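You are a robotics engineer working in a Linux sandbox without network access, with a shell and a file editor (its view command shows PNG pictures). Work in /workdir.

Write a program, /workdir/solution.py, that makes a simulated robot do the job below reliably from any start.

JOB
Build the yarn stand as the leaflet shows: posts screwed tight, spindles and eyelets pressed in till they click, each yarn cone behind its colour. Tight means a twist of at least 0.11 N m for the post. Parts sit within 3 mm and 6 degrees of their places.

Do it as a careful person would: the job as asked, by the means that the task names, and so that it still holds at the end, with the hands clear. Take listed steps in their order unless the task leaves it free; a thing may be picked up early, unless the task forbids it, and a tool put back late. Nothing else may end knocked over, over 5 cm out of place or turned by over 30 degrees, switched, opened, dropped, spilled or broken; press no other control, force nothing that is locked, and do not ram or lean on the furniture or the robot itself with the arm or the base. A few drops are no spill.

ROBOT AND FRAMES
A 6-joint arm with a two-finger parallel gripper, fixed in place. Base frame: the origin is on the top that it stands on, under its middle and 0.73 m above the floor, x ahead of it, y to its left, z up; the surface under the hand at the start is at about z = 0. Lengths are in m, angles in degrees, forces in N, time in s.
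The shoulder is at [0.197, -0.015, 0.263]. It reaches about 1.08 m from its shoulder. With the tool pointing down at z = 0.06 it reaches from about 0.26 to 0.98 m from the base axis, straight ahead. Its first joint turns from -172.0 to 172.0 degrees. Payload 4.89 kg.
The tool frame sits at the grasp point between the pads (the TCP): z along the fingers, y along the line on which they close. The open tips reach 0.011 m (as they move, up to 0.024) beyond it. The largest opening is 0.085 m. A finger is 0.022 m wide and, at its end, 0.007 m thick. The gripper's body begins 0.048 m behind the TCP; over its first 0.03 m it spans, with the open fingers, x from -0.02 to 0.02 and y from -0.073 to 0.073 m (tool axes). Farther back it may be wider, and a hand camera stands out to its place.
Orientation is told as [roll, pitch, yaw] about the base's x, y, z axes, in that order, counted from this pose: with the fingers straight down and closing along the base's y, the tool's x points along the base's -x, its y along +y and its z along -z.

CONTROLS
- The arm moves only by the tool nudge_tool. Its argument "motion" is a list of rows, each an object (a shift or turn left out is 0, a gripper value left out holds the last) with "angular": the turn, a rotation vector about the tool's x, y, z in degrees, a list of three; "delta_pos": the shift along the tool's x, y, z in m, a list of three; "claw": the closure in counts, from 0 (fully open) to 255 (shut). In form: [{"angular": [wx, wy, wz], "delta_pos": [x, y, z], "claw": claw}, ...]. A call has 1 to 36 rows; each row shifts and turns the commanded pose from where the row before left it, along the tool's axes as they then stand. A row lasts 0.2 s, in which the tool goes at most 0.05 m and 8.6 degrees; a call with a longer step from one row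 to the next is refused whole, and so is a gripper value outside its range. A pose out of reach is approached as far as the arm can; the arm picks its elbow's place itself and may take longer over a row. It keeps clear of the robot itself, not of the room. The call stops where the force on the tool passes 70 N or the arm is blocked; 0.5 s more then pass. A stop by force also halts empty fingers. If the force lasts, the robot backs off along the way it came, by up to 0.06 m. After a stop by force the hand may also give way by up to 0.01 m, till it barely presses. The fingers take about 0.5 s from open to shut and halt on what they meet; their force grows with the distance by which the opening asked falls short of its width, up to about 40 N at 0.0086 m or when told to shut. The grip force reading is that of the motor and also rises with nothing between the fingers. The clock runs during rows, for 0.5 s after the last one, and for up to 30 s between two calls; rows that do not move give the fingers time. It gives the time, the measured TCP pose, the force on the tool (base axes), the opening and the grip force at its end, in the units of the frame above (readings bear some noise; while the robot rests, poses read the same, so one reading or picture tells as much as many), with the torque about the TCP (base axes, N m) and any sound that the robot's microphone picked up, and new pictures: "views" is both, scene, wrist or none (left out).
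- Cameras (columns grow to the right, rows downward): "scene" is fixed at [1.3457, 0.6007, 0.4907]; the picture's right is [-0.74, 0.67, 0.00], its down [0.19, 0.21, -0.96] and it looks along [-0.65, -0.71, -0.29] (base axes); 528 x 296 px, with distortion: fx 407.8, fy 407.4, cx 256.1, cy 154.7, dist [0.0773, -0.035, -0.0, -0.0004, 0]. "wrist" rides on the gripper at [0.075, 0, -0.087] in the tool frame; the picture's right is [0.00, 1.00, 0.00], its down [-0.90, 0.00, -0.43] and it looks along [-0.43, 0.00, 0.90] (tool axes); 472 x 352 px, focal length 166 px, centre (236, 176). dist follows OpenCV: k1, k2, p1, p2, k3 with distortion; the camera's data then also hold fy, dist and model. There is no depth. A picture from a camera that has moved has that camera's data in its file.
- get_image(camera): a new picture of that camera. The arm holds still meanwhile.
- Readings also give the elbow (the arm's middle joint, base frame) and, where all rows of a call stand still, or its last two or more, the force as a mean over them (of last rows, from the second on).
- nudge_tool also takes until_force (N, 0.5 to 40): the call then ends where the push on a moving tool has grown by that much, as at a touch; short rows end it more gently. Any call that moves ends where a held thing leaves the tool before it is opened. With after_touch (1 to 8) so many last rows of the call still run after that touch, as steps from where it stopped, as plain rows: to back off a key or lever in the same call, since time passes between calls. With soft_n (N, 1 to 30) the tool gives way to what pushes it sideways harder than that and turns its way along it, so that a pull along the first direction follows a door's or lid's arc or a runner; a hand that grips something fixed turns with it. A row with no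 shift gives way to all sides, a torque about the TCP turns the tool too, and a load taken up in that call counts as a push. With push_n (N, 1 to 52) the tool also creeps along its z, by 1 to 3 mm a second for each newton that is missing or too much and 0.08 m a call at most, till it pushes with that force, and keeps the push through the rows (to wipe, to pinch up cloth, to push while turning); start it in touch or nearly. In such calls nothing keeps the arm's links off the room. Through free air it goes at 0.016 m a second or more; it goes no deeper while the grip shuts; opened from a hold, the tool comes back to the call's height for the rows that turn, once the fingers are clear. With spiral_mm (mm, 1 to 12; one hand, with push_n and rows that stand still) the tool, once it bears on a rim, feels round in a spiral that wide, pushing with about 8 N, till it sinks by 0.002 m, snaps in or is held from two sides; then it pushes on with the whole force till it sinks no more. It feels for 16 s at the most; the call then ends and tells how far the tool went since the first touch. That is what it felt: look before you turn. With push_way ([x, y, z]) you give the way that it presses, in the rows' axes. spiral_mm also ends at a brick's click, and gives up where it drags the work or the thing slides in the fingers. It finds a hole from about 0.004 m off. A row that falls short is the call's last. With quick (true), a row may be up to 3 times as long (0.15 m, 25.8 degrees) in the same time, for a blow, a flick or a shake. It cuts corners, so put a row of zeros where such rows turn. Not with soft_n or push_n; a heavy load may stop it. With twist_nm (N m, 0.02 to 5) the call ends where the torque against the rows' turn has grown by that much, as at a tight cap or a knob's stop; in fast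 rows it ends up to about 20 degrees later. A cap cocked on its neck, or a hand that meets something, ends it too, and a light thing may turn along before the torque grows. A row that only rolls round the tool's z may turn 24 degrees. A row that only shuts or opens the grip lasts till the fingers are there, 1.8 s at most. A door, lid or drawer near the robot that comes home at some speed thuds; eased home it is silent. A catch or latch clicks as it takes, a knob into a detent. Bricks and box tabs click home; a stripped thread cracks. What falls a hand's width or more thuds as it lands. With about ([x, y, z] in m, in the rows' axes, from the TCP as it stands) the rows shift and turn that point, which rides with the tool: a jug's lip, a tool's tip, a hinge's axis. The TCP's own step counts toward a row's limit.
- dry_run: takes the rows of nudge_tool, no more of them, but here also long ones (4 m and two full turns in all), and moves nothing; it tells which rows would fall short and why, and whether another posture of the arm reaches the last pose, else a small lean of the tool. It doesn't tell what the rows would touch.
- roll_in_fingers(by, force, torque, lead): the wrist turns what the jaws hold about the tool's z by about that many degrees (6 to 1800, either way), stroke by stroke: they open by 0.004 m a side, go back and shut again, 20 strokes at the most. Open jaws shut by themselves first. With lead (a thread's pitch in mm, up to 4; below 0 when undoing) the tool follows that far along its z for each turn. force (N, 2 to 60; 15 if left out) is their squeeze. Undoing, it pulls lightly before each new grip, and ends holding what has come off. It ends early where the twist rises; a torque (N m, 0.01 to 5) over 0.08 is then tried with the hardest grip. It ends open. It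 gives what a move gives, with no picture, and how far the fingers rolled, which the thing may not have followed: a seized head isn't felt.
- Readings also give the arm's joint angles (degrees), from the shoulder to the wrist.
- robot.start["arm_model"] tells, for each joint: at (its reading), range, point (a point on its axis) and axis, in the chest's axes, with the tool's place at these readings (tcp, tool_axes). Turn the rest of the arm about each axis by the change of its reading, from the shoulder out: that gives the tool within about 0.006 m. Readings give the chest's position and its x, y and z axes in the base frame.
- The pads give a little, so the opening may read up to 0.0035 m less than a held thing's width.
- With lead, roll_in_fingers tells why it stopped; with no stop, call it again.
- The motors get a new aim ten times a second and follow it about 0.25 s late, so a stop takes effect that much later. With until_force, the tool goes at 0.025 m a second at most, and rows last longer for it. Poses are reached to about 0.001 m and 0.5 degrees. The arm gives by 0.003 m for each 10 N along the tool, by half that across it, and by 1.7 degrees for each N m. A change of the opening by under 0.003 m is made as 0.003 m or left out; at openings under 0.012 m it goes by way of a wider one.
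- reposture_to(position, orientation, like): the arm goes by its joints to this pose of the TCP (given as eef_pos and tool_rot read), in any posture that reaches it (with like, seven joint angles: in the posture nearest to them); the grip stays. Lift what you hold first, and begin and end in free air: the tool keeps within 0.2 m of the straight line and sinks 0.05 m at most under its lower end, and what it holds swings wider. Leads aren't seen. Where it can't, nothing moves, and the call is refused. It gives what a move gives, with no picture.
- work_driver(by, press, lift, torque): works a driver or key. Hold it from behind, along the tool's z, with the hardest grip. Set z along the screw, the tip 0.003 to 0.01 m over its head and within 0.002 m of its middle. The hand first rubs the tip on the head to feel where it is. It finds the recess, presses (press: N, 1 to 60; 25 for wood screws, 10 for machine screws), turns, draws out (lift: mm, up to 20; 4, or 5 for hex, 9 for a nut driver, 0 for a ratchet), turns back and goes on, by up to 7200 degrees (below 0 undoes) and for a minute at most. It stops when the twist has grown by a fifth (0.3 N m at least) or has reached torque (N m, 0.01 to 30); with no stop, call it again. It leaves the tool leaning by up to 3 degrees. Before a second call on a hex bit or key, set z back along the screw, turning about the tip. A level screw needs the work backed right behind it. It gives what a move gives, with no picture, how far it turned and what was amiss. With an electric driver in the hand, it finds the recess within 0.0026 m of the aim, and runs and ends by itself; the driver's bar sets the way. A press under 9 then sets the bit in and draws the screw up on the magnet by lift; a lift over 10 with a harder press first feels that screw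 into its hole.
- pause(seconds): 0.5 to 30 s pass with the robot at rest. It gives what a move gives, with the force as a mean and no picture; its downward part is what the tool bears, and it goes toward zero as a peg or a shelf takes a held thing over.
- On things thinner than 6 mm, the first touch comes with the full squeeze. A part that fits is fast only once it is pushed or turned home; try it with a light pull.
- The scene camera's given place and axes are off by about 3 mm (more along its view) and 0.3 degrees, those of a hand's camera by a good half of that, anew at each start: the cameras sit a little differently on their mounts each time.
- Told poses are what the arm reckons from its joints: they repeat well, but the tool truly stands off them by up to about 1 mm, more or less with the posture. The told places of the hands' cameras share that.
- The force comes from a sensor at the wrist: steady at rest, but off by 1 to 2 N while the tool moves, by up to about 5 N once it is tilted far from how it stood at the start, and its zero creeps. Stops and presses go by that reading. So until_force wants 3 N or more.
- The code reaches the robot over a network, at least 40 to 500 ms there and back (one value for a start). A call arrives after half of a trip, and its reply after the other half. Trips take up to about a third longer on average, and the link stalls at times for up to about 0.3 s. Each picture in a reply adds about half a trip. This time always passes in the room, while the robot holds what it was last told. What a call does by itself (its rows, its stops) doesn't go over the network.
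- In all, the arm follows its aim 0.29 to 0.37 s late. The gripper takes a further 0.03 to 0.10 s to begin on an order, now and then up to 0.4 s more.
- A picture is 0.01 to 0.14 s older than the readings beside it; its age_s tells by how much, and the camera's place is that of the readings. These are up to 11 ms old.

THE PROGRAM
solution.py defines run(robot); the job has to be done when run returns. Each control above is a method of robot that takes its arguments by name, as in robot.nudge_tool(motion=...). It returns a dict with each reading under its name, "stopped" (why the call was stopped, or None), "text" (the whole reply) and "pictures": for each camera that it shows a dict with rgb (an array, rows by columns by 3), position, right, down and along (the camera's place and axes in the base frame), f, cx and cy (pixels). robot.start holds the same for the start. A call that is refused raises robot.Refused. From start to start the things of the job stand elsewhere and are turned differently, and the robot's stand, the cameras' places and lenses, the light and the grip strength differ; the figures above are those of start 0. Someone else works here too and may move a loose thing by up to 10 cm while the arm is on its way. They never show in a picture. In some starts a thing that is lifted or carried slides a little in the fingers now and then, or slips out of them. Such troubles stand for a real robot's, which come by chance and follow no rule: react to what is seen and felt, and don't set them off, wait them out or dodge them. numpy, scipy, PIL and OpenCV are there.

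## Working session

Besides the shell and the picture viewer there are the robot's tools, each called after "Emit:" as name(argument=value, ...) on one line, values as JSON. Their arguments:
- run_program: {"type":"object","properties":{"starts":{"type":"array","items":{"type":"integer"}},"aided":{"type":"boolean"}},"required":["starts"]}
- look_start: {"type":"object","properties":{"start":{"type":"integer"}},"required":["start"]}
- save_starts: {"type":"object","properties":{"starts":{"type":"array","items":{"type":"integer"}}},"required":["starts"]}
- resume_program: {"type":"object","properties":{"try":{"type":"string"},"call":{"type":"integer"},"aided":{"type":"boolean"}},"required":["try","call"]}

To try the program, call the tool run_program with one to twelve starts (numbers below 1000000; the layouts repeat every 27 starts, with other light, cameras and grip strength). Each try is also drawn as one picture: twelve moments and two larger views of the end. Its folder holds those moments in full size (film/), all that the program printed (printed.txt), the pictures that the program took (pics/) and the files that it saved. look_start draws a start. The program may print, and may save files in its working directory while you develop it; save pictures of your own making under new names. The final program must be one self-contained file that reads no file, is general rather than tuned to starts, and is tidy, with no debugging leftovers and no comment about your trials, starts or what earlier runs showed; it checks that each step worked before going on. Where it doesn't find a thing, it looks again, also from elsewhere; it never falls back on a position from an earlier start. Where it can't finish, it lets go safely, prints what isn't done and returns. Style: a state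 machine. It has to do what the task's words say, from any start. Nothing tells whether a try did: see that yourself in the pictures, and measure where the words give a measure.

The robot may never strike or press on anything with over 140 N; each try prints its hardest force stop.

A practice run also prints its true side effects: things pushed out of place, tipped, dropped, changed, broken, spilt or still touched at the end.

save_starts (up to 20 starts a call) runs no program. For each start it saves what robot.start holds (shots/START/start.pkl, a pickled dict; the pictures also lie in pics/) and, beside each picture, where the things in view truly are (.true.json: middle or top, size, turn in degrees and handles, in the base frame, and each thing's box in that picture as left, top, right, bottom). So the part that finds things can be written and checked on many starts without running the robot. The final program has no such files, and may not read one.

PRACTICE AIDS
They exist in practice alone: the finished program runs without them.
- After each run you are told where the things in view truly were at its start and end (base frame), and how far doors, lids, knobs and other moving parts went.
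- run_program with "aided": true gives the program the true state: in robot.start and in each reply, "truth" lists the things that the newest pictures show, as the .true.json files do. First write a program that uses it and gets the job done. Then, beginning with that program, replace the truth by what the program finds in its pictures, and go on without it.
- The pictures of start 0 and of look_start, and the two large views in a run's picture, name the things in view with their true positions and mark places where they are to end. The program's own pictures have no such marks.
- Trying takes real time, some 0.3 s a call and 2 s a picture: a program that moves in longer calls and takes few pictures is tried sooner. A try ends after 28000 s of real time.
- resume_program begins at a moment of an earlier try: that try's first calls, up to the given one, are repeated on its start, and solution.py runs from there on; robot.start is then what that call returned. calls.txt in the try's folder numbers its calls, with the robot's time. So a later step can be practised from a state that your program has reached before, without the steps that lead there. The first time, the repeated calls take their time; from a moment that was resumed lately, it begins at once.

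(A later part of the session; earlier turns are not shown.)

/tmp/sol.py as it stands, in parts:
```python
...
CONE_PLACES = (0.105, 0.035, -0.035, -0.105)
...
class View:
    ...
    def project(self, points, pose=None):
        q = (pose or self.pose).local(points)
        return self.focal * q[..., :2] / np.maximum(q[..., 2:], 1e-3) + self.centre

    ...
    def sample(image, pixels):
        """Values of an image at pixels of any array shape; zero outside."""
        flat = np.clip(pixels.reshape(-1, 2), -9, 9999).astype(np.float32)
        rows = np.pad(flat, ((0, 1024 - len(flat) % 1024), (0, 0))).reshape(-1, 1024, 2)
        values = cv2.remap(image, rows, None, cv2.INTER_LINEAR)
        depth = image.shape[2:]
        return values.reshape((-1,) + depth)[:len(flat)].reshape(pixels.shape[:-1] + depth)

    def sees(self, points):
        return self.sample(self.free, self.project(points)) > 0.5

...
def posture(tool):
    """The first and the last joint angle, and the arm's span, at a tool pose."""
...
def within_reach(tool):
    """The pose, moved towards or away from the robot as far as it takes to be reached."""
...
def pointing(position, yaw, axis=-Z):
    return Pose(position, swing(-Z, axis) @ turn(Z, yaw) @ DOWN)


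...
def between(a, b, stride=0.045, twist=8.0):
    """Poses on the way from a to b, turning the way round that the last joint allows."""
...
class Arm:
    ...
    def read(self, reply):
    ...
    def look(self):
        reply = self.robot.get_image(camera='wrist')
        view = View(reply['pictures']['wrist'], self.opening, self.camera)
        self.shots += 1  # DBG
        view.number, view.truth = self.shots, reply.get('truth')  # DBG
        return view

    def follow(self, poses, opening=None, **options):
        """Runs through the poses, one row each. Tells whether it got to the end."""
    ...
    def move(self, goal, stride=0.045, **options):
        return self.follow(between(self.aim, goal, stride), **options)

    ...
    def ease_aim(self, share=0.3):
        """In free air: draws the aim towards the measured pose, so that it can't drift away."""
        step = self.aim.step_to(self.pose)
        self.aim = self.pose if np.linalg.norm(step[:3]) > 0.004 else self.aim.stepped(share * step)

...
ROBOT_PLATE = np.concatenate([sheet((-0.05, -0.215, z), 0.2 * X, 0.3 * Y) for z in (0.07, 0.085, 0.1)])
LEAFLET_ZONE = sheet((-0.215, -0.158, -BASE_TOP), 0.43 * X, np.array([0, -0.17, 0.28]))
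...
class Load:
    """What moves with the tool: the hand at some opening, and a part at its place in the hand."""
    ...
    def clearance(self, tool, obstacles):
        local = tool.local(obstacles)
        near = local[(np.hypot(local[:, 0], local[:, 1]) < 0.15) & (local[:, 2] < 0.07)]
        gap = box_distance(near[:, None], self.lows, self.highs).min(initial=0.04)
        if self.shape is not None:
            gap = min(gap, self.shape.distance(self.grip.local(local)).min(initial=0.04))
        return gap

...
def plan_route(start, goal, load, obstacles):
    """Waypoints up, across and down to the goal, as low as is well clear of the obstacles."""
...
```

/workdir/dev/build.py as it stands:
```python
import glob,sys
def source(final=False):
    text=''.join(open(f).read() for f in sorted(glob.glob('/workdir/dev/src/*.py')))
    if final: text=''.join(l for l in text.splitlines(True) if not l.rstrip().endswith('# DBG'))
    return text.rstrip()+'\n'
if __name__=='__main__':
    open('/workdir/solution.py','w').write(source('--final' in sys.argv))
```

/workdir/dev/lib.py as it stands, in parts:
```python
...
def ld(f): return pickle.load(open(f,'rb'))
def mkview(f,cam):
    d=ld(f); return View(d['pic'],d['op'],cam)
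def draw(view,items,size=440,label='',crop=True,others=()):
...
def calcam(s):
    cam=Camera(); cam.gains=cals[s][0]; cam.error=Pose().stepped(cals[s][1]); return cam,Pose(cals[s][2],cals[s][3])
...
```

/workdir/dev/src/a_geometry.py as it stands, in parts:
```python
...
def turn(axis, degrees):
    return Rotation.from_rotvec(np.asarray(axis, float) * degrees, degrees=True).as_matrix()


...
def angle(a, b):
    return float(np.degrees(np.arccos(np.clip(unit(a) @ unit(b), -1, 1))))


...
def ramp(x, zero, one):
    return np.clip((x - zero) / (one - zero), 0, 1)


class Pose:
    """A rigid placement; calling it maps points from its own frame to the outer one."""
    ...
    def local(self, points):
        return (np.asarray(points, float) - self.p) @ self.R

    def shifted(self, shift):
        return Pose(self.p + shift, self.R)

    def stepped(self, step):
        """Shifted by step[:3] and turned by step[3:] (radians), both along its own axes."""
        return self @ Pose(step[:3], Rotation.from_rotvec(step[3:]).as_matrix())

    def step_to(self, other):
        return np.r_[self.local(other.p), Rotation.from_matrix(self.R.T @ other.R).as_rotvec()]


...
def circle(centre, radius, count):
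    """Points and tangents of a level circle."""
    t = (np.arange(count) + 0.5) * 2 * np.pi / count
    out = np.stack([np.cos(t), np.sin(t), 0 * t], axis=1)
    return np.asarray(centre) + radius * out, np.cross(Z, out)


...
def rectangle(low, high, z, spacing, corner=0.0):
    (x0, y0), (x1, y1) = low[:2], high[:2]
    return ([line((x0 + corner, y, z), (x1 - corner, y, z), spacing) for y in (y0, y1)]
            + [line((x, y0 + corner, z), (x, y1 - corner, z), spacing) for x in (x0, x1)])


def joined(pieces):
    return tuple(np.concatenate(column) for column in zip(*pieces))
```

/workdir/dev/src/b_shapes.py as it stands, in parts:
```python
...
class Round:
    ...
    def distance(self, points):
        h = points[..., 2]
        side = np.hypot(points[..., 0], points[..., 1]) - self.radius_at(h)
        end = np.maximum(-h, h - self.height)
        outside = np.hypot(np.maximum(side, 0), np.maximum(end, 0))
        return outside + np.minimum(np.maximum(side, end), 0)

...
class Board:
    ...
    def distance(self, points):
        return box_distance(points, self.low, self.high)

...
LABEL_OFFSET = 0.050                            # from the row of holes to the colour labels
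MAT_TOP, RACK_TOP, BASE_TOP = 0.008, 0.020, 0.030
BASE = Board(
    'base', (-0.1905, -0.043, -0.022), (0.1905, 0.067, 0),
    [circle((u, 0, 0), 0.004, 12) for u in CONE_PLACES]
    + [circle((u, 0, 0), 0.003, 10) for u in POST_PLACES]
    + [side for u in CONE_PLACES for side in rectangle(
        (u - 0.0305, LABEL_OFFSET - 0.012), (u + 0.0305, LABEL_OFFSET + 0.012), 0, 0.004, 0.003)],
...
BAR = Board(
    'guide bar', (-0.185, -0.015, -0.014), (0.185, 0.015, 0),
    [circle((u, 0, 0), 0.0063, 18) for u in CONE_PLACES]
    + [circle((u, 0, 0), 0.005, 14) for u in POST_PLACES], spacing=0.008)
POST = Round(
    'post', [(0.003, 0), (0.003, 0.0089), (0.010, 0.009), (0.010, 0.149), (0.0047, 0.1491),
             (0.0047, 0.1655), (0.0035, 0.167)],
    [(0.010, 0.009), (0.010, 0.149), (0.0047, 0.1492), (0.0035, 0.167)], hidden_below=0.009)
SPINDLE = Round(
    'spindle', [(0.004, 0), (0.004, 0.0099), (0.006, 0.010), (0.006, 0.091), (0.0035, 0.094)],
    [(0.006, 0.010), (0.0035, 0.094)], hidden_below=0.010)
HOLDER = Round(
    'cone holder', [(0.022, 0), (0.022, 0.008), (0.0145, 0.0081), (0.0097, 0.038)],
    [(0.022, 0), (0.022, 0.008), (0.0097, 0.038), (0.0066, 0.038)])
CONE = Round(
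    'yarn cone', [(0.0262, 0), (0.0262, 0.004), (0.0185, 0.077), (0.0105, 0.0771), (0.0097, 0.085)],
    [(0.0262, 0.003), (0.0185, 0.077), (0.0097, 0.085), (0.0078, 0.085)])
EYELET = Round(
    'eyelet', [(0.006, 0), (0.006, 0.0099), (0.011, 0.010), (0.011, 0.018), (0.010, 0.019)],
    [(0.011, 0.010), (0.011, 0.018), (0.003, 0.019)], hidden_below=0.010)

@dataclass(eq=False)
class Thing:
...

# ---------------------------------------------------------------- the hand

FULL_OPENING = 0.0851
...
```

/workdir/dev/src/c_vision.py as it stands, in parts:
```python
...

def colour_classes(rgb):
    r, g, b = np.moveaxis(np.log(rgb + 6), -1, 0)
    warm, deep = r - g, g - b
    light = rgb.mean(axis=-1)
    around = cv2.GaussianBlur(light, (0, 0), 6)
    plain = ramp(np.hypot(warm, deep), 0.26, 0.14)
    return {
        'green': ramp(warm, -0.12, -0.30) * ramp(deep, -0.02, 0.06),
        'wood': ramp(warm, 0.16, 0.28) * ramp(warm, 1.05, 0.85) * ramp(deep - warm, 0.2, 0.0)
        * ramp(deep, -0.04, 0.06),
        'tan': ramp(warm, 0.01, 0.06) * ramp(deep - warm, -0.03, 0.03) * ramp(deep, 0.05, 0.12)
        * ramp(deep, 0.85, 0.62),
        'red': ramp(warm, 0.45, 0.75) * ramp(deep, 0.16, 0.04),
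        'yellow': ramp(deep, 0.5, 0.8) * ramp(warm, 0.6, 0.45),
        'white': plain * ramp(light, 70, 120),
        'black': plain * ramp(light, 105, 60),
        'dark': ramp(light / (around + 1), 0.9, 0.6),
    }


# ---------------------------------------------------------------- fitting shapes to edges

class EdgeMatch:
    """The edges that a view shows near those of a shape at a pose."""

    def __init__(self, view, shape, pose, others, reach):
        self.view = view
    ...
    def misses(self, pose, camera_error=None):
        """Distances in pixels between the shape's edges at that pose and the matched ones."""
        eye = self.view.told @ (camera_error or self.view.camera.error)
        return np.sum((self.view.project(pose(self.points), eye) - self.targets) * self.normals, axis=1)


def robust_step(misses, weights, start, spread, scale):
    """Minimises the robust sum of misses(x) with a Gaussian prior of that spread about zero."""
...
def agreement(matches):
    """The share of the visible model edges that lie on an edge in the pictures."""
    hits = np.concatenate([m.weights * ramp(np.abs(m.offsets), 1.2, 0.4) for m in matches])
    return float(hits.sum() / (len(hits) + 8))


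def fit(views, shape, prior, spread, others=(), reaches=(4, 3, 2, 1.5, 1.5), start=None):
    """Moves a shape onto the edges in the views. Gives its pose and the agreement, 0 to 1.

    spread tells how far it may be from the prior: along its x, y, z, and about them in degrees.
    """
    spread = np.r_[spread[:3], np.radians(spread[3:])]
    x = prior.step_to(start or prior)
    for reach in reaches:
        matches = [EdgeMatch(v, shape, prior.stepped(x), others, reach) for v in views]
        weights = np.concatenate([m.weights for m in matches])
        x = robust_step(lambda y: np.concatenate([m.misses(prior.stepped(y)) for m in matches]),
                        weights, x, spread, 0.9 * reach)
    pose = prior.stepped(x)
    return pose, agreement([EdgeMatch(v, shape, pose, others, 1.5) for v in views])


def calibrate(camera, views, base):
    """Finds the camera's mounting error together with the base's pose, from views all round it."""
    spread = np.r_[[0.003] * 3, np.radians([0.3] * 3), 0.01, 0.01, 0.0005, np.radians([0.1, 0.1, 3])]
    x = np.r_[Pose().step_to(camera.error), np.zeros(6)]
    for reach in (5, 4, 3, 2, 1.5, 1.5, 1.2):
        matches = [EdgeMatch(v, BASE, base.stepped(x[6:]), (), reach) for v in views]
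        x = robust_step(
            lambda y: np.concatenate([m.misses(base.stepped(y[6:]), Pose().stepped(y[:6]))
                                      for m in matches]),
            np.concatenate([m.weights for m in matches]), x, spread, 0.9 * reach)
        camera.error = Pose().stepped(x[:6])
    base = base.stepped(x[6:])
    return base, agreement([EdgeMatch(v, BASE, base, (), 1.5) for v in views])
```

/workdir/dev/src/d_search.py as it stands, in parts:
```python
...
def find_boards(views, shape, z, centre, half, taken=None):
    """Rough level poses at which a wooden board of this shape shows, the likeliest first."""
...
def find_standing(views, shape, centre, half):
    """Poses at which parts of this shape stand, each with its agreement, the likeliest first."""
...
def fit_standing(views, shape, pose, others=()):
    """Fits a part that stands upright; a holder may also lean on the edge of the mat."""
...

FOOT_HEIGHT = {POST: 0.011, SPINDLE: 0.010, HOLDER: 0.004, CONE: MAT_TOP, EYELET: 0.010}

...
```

```bash
cd /workdir && cat > dev/t_col.py <<'EOF'
from lib import *
def tone(views,pts):
    px=np.concatenate([v.sample(v.rgb,v.project(pts))[v.sees(pts)] for v in views])
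    r,g,b=np.log(np.median(px,axis=0)+6); return '%.2f %.2f %3.0f|'%(r-g,g-b,np.median(px))
for s in (1,4,5,6,9,17,18,20):
    cam,b=calcam(s); vs=[mkview(f'runs/013_start{s}/{n}.pkl',cam) for n in ('high','c0','right','left')]
    kit=ld(f'runs/013_start{s}/kit.pkl'); K=Pose(kit['o'],turn(Z,kit['yaw']))
    lab=[tone(vs,b(joined(rectangle((u-.026,.050-.008),(u+.026,.050+.008),0,.004))[0])) for u in CONE_PLACES]
    cn=[tone(vs,K([u,v,.008])+circle(.077*Z,.0145,12)[0]) for u,v in ((.33,-.065),(.245,.035),(.245,-.065),(.33,.035))]
    near=[mkview(f'runs/013_start{s}/cone0.pkl',cam)]
    cn2=[tone(near,K([u,v,.008])+circle(.077*Z,.0145,12)[0]) for u,v in ((.33,-.065),(.245,-.065))]
    print('%2d'%s,*lab,'  ',*cn,'  ',*cn2)
EOF
python dev/t_col.py
```

```text
 1 0.00 0.01 232| 0.85 -0.03  60| 0.13 0.00  50| 0.22 0.82 163|    0.01 0.01 192| 1.02 -0.09  43| 0.04 -0.01  38| 0.23 0.89 123|    0.02 0.02 168| 0.04 -0.03  34|
 4 0.01 -0.00 205| 0.88 -0.05  56| 0.15 0.00  40| 0.24 0.80 135|    0.03 0.01 165| 1.05 -0.12  37| 0.02 -0.04  30| 0.21 0.84 113|    0.02 0.02 176| -0.01 -0.08  30|
 5 0.01 -0.01 230| 0.69 0.01  90| 0.15 0.03  61| 0.22 0.81 161|    0.01 0.00 187| 0.94 -0.07  55| 0.03 -0.02  41| 0.21 0.68 142|    0.00 0.01 211| 0.04 -0.05  44|
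 6 0.01 0.01 229| 0.95 -0.07  65| 0.12 -0.02  47| 0.22 0.90 169|    0.01 0.03 173| 1.03 -0.11  49| 0.03 -0.03  39| 0.22 0.91 127|    0.02 0.02 175| 0.05 -0.05  36|
 9 0.01 0.06 241| 0.88 0.04  69| 0.21 0.11  43| 0.25 0.99 179|    0.02 0.04 201| 1.03 0.02  59| 0.11 0.02  39| 0.23 0.81 150|    0.04 0.08 209| 0.11 0.05  37|
17 -0.04 -0.00 245| 0.86 -0.05  74| 0.08 -0.02  59| 0.22 0.81 185|    0.01 0.02 218| 1.04 -0.13  58| 0.03 -0.03  47| 0.23 0.87 154|    0.01 0.02 229| 0.02 -0.05  47|
18 -0.02 -0.02 254| 1.00 -0.07  66| 0.10 -0.02  59| 0.21 0.84 182|    -0.01 0.01 246| 0.96 -0.08  69| 0.04 -0.02  56| 0.23 0.80 168|    0.02 0.05 234| 0.03 -0.00  53|
20 0.02 0.03 232| 0.71 -0.03  74| 0.12 0.03  56| 0.23 0.79 158|    0.02 0.05 184| 0.99 -0.06  49| 0.06 0.01  38| 0.23 0.81 130|    0.02 0.03 189| 0.06 -0.01  42|
```

```bash
cd /workdir && python - <<'EOF'
p='dev/src/c_vision.py'; s=open(p).read()
i=s.index("def colour_classes"); j=s.index("# ---------------------------------------------------------------- fitting shapes")
s=s[:i]+'''def colour_classes(rgb):
    """For each pixel, how much it looks like the kit's materials, from 0 to 1."""
    r, g, b = np.moveaxis(np.log(rgb + 6), -1, 0)
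    warm, deep = r - g, g - b
    return {
        'green': ramp(warm, -0.12, -0.30) * ramp(deep, -0.02, 0.06),
        'wood': ramp(warm, 0.16, 0.28) * ramp(warm, 1.05, 0.85) * ramp(deep - warm, 0.2, 0.0)
        * ramp(deep, -0.04, 0.06),
        'tan': ramp(warm, 0.01, 0.06) * ramp(deep - warm, -0.03, 0.03) * ramp(deep, 0.05, 0.12)
        * ramp(deep, 0.85, 0.62),
        'white': ramp(np.hypot(warm, deep), 0.26, 0.14) * ramp(rgb.mean(axis=-1), 70, 120),
    }


def yarn_colour(views, points):
    """The name of the colour that the views show at these points."""
    pixels = np.concatenate([v.sample(v.rgb, v.project(points))[v.sees(points)] for v in views])
    if not len(pixels):
        return ''
    r, g, b = np.median(pixels, axis=0) + 6
    if max(r / g, g / b) > 1.5:
        return 'red' if r / g > g / b else 'yellow'
    return 'white' if g > 108 else 'black'


'''+s[j:]
i=s.index("def fit(views"); j=s.index("def calibrate")
s=s[:i]+'''def fit(views, shape, prior, spread, others=(), reaches=(4, 3, 2, 1.5, 1.5), pivot=0.0, start=None):
    """Moves a shape onto the edges in the views. Gives its pose and the agreement, 0 to 1.

    spread tells how far it may be from the prior: along its x, y, z, and about them in degrees,
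    turning about the point at the height pivot. others are shapes and poses that may hide it.
    """
    spread = np.r_[spread[:3], np.radians(spread[3:])]
    hinge, back = prior @ Pose(pivot * Z), Pose(-pivot * Z)
    x = np.zeros(6) if start is None else np.r_[start[:3], np.radians(start[3:])]
    for reach in reaches:
        matches = [EdgeMatch(v, shape, hinge.stepped(x) @ back, others, reach) for v in views]
        x = robust_step(lambda y: np.concatenate([m.misses(hinge.stepped(y) @ back) for m in matches]),
                        np.concatenate([m.weights for m in matches]), x, spread, 0.9 * reach)
    pose = hinge.stepped(x) @ back
    return pose, agreement([EdgeMatch(v, shape, pose, others, 1.5) for v in views])


'''+s[j:]
open(p,'w').write(s)
p='dev/src/b_shapes.py'; s=open(p).read()
i=s.index("@dataclass(eq=False)"); j=s.index("# ---------------------------------------------------------------- the hand")
s=s[:i]+s[j:]
open(p,'w').write(s)
EOF
cat > dev/src/g_bench.py <<'EOF'


# ---------------------------------------------------------------- what lies where

PLAUSIBLE, CERTAIN = 0.42, 0.55     # agreements
KIT = {POST: 2, SPINDLE: 4, HOLDER: 4, CONE: 4, BAR: 1, EYELET: 4}
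OVERVIEWS = [(0.52, -0.15, 0.45), (0.42, -0.42, 0.45), (0.5, 0.2, 0.45), (0.7, -0.2, 0.42)]
# Viewpoints in the base's frame: x, y, z and the hand's yaw.
FIRST_TOUR = [(0.25, 0, 0.24, -90), (0, 0.02, 0.31, -90), (-0.27, -0.12, 0.27, -90), (-0.25, 0.1, 0.25, -70)]
OTHER_TOURS = [
    [(-0.3, -0.05, 0.24, -20), (-0.2, 0.22, 0.26, -120), (0.1, 0.25, 0.28, -90), (0.3, 0.1, 0.24, -30)],
    [(0.25, -0.08, 0.26, 0), (0, -0.05, 0.3, -130), (-0.4, -0.15, 0.26, -140), (-0.1, 0.4, 0.32, -90)],
]


@dataclass(eq=False)
class Thing:
    shape: object
    pose: Pose                  # relative to the base once it is built in
    colour: str = ''
    built_in: bool = False


class Bench:
    """The base and the parts, as the pictures show them."""

    def __init__(self, arm):
        self.arm, self.base, self.things = arm, None, []
        self.labels = []
        self.fixed = ROBOT_PLATE

    def pose_of(self, thing):
        return self.base @ thing.pose if thing.built_in else thing.pose

    def loose(self, shape):
        return [t for t in self.things if t.shape is shape and not t.built_in]

    def others(self, *but):
        return [(t.shape, self.pose_of(t)) for t in self.things if t not in but]

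    def obstacles(self, *but):
        solids = self.others(*but) + ([(BASE, self.base)] if self.base else [])
        return np.concatenate([self.fixed] + [pose(shape.skin) for shape, pose in solids])

    def travel(self, goal, load, opening=None, but=()):
        """Goes up, across and down to the goal. Tells whether it got there."""
        poses, last = [], self.arm.aim
        for waypoint in plan_route(last, goal, load, self.obstacles(*but)):
            if np.abs(last.step_to(waypoint)).max() > 1e-4:
                poses += between(last, waypoint) + [waypoint]
            last = waypoint
        arrived = self.arm.follow(poses[:-1] or [goal], opening)
        self.arm.ease_aim()
        return arrived

    def look_from(self, tool):
        """A picture from about that pose; the hand is empty."""
        roll = posture(tool)[1]
        tool = tool @ Pose(R=turn(Z, np.clip(roll, -150, 150) - roll))
        self.travel(within_reach(tool), Load(FULL_OPENING), FULL_OPENING)
        return self.arm.look()

    def tour(self, viewpoints):
        heading = np.degrees(np.arctan2(self.base.R[1, 0], self.base.R[0, 0]))
        return [self.look_from(pointing(self.base(v[:3]), heading + v[3])) for v in viewpoints]

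    def spot_base(self, view):
        """Searches a view for the base. Tells whether it is there."""
        others = [(t.shape, t.pose) for t in self.things if not t.built_in]
        found = [fit([view], BASE, pose, (0.01, 0.01, 0, 0, 0, 3), others)
                 for pose in find_boards([view], BASE, BASE_TOP, view.tool.p, 0.7)]
        pose, quality = max(found, key=lambda f: f[1], default=(None, 0))
        note(self.arm, 'spot base', view, BASE, pose, quality)  # DBG
        if quality > 0.48:
            self.base = pose
        return quality > 0.48

    def refit_base(self, view):
        """Follows small moves of the base. Tells whether it is about where it was."""
        pose, quality = fit([view], BASE, self.base, (0.003, 0.003, 0, 0, 0, 1), self.others())
        note(self.arm, 'base', view, BASE, pose, quality, self.base)  # DBG
        if quality > PLAUSIBLE:
            self.base = pose
        return quality > PLAUSIBLE

    def survey(self):
        """Finds the base and the parts, and calibrates the camera. Tells whether the base is found."""
        for position in OVERVIEWS:
            self.arm.move(self.arm.aim.shifted(max(0.38 - self.arm.aim.p[2], 0) * Z))
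            overview = self.look_from(pointing(position, 0))
            if self.spot_base(overview):
                break
        else:
            return False
        self.fixed = np.concatenate([ROBOT_PLATE, self.base(LEAFLET_ZONE)])
        views = [overview] + self.tour(FIRST_TOUR)
        self.base, quality = calibrate(self.arm.camera, views, self.base)
        if quality < CERTAIN:
            return False
        for shape in KIT:
            self.search(shape, views)
        middle = pointing(self.base((-0.02, 0.02, 0.115)), 0)
        for roll in (120, 0, -120):
            tool = middle @ Pose(R=turn(Z, roll - posture(middle)[1]))
            while Load(FULL_OPENING).clearance(tool, self.obstacles()) < 0.03:
                tool = tool.shifted(0.03 * Z)
            views.append(self.look_from(tool))
        self.base, quality = calibrate(self.arm.camera, views, self.base)
        self.labels = [yarn_colour(views, self.base(joined(rectangle(
            (u - 0.026, LABEL_OFFSET - 0.008), (u + 0.026, LABEL_OFFSET + 0.008), 0, 0.004))[0]))
            for u in CONE_PLACES]
        print('survey', self.base.p, '%.2f' % quality, self.labels, Pose().step_to(self.arm.camera.error) * 1000)  # DBG
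        return quality > CERTAIN

    def candidates(self, shape, views, centre, half):
        """Loose parts of this shape that the views show, the likeliest first."""
        if shape is BAR:
            found = [fit_bar(views, pose, self.others(*self.loose(BAR)))
                     for pose in find_boards(views, BAR, 0.018, centre, half, self.base)]
            found.sort(key=lambda f: -f[1])
        else:
            found = find_standing(views, shape, centre, half)
        print('   found', shape.name, ' '.join('%.2f(%.3f %.3f)' % (q, *p.p[:2]) for p, q in found[:KIT[shape] + 1]))  # DBG
        return [Thing(shape, pose, self.colour(shape, pose, views)) for pose, quality in found
                if quality > PLAUSIBLE and BASE.distance(self.base.local(pose.p) * [1, 1, 0]) > 0.004]

    @staticmethod
    def colour(shape, pose, views):
        return yarn_colour(views, pose(circle(0.077 * Z, 0.0145, 12)[0])) if shape is CONE else ''

    def search(self, shape, views):
        """Forgets the loose parts of this shape and finds them afresh."""
        found = self.candidates(shape, views, self.base.p, 0.7)
        self.things = [t for t in self.things if t not in self.loose(shape)]
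        self.things += found[:KIT[shape] - sum(t.shape is shape for t in self.things)]

    def refit(self, thing, view):
        """Measures a loose part in a close view. Tells whether it is about where it was."""
        if thing.shape is BAR:
            pose, quality = fit_bar([view], thing.pose, self.others(thing))
        else:
            pose, quality = fit_standing([view], thing.shape, thing.pose, self.others(thing))
        note(self.arm, 'refit', view, thing.shape, pose, quality, thing.pose)  # DBG
        seen = quality > CERTAIN and self.colour(thing.shape, pose, [view]) == thing.colour
        if seen:
            thing.pose = pose
        return seen

    def search_near(self, thing, view):
        """Looks for a part round the place where it was. Tells whether it shows there."""
        for found in self.candidates(thing.shape, [view], thing.pose.p, 0.3 if thing.shape is BAR else 0.14):
            if found.colour == thing.colour and all(np.linalg.norm(found.pose.p - t.pose.p) > 0.012
                                                    for t in self.loose(thing.shape) if t is not thing):
                thing.pose = found.pose
                return True
        return False
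EOF
python - <<'EOF'
p='/workdir/dev/src/d_search.py'; s=open(p).read()
i=s.index("FOOT_HEIGHT = ")
s=s[:i]+'''def fit_bar(views, pose, others=()):
    """Fits the loose bar, which may lie aslant on the edge of the mat."""
    spread = (0.01, 0.004, 0.004, 8, 2, 2)
    best = fit(views, BAR, pose, spread, others, pivot=-0.007)
    for start in [(0, 0, 0, 18, 0, 0), (0, 0, 0, -18, 0, 0), (0.012, 0, 0, 0, 0, 0), (-0.012, 0, 0, 0, 0, 0)]:
        if 0.25 < best[1] < 0.8:
            best = max(best, fit(views, BAR, pose, spread, others, pivot=-0.007, start=start),
                       key=lambda f: f[1])
    return best


'''+s[i:]
open(p,'w').write(s)
EOF
cat > dev/t_bar.py <<'EOF'
from lib import *
ims=[]
for s in (1,4,5,6,9,17,18,20):
    cam,b=calcam(s); vs=[mkview(f'runs/013_start{s}/{n}.pkl',cam) for n in ('high','c0','right','left','left2')]
    t=[t for t in ld(f'runs/013_start{s}/kit.pkl')['truth'] if t['name']=='guide bar'][0]
    t0=time.time(); f=[fit_bar(vs,p) for p in find_boards(vs,BAR,0.018,b.p,0.7,b)]
    print(s,'%.1fs'%(time.time()-t0),t['tilt'],t['yaw'],[(round(q,2),np.round((p(-.007*Z)-t['centre'])*1000,1).tolist(),round(angle(p.axis,Z),1)) for p,q in f])
    ims.append(draw(vs[0 if s==17 else 2],[(BAR,f[0][0])],size=400))
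cv2.imwrite('dev/v.png',tile(ims,4))
EOF
python dev/t_bar.py
```

```text
1 0.9s 0 -180.0 [(0.97, [0.1, -0.0, -0.6], 3.6), (0.71, [-69.9, -0.1, -0.8], 3.9), (0.73, [70.0, -0.1, -0.8], 2.7)]
4 0.8s 0 133.0 [(0.97, [0.5, 1.2, -0.4], 5.8), (0.73, [-47.7, 52.0, -0.4], 5.8), (0.76, [48.7, -49.5, -0.4], 6.0)]
5 0.9s 6 -171.0 [(0.75, [0.1, 0.7, -0.6], 2.7), (0.54, [-68.8, -10.8, 1.1], 2.8), (0.53, [69.0, 11.5, -0.8], 6.1)]
6 0.9s 21 0.0 [(0.88, [-0.4, -0.4, -0.5], 22.0), (0.65, [-70.4, -0.0, -0.6], 23.3), (0.66, [69.6, -0.7, -0.4], 19.7)]
9 0.8s 0 -12.0 [(0.86, [-0.7, -0.6, -1.3], 3.9), (0.65, [68.4, -14.5, -0.0], 4.3), (0.62, [-69.4, 13.2, -1.8], 3.9)]
17 0.8s 0 -153.0 [(0.92, [-0.2, -0.3, -0.7], 0.9), (0.59, [62.4, 31.3, -0.9], 1.1), (0.36, [124.4, 63.7, -2.8], 11.4)]
18 0.9s 0 -180.0 [(0.95, [0.3, 1.2, 0.4], 2.3), (0.72, [-69.7, 1.4, 0.4], 4.3), (0.74, [70.3, 1.4, 0.9], 4.5)]
20 0.9s 0 -180.0 [(0.93, [-0.1, -1.2, -0.3], 1.7), (0.68, [-70.1, -1.1, -0.5], 2.7), (0.71, [70.0, -1.0, 0.5], 4.5)]
```

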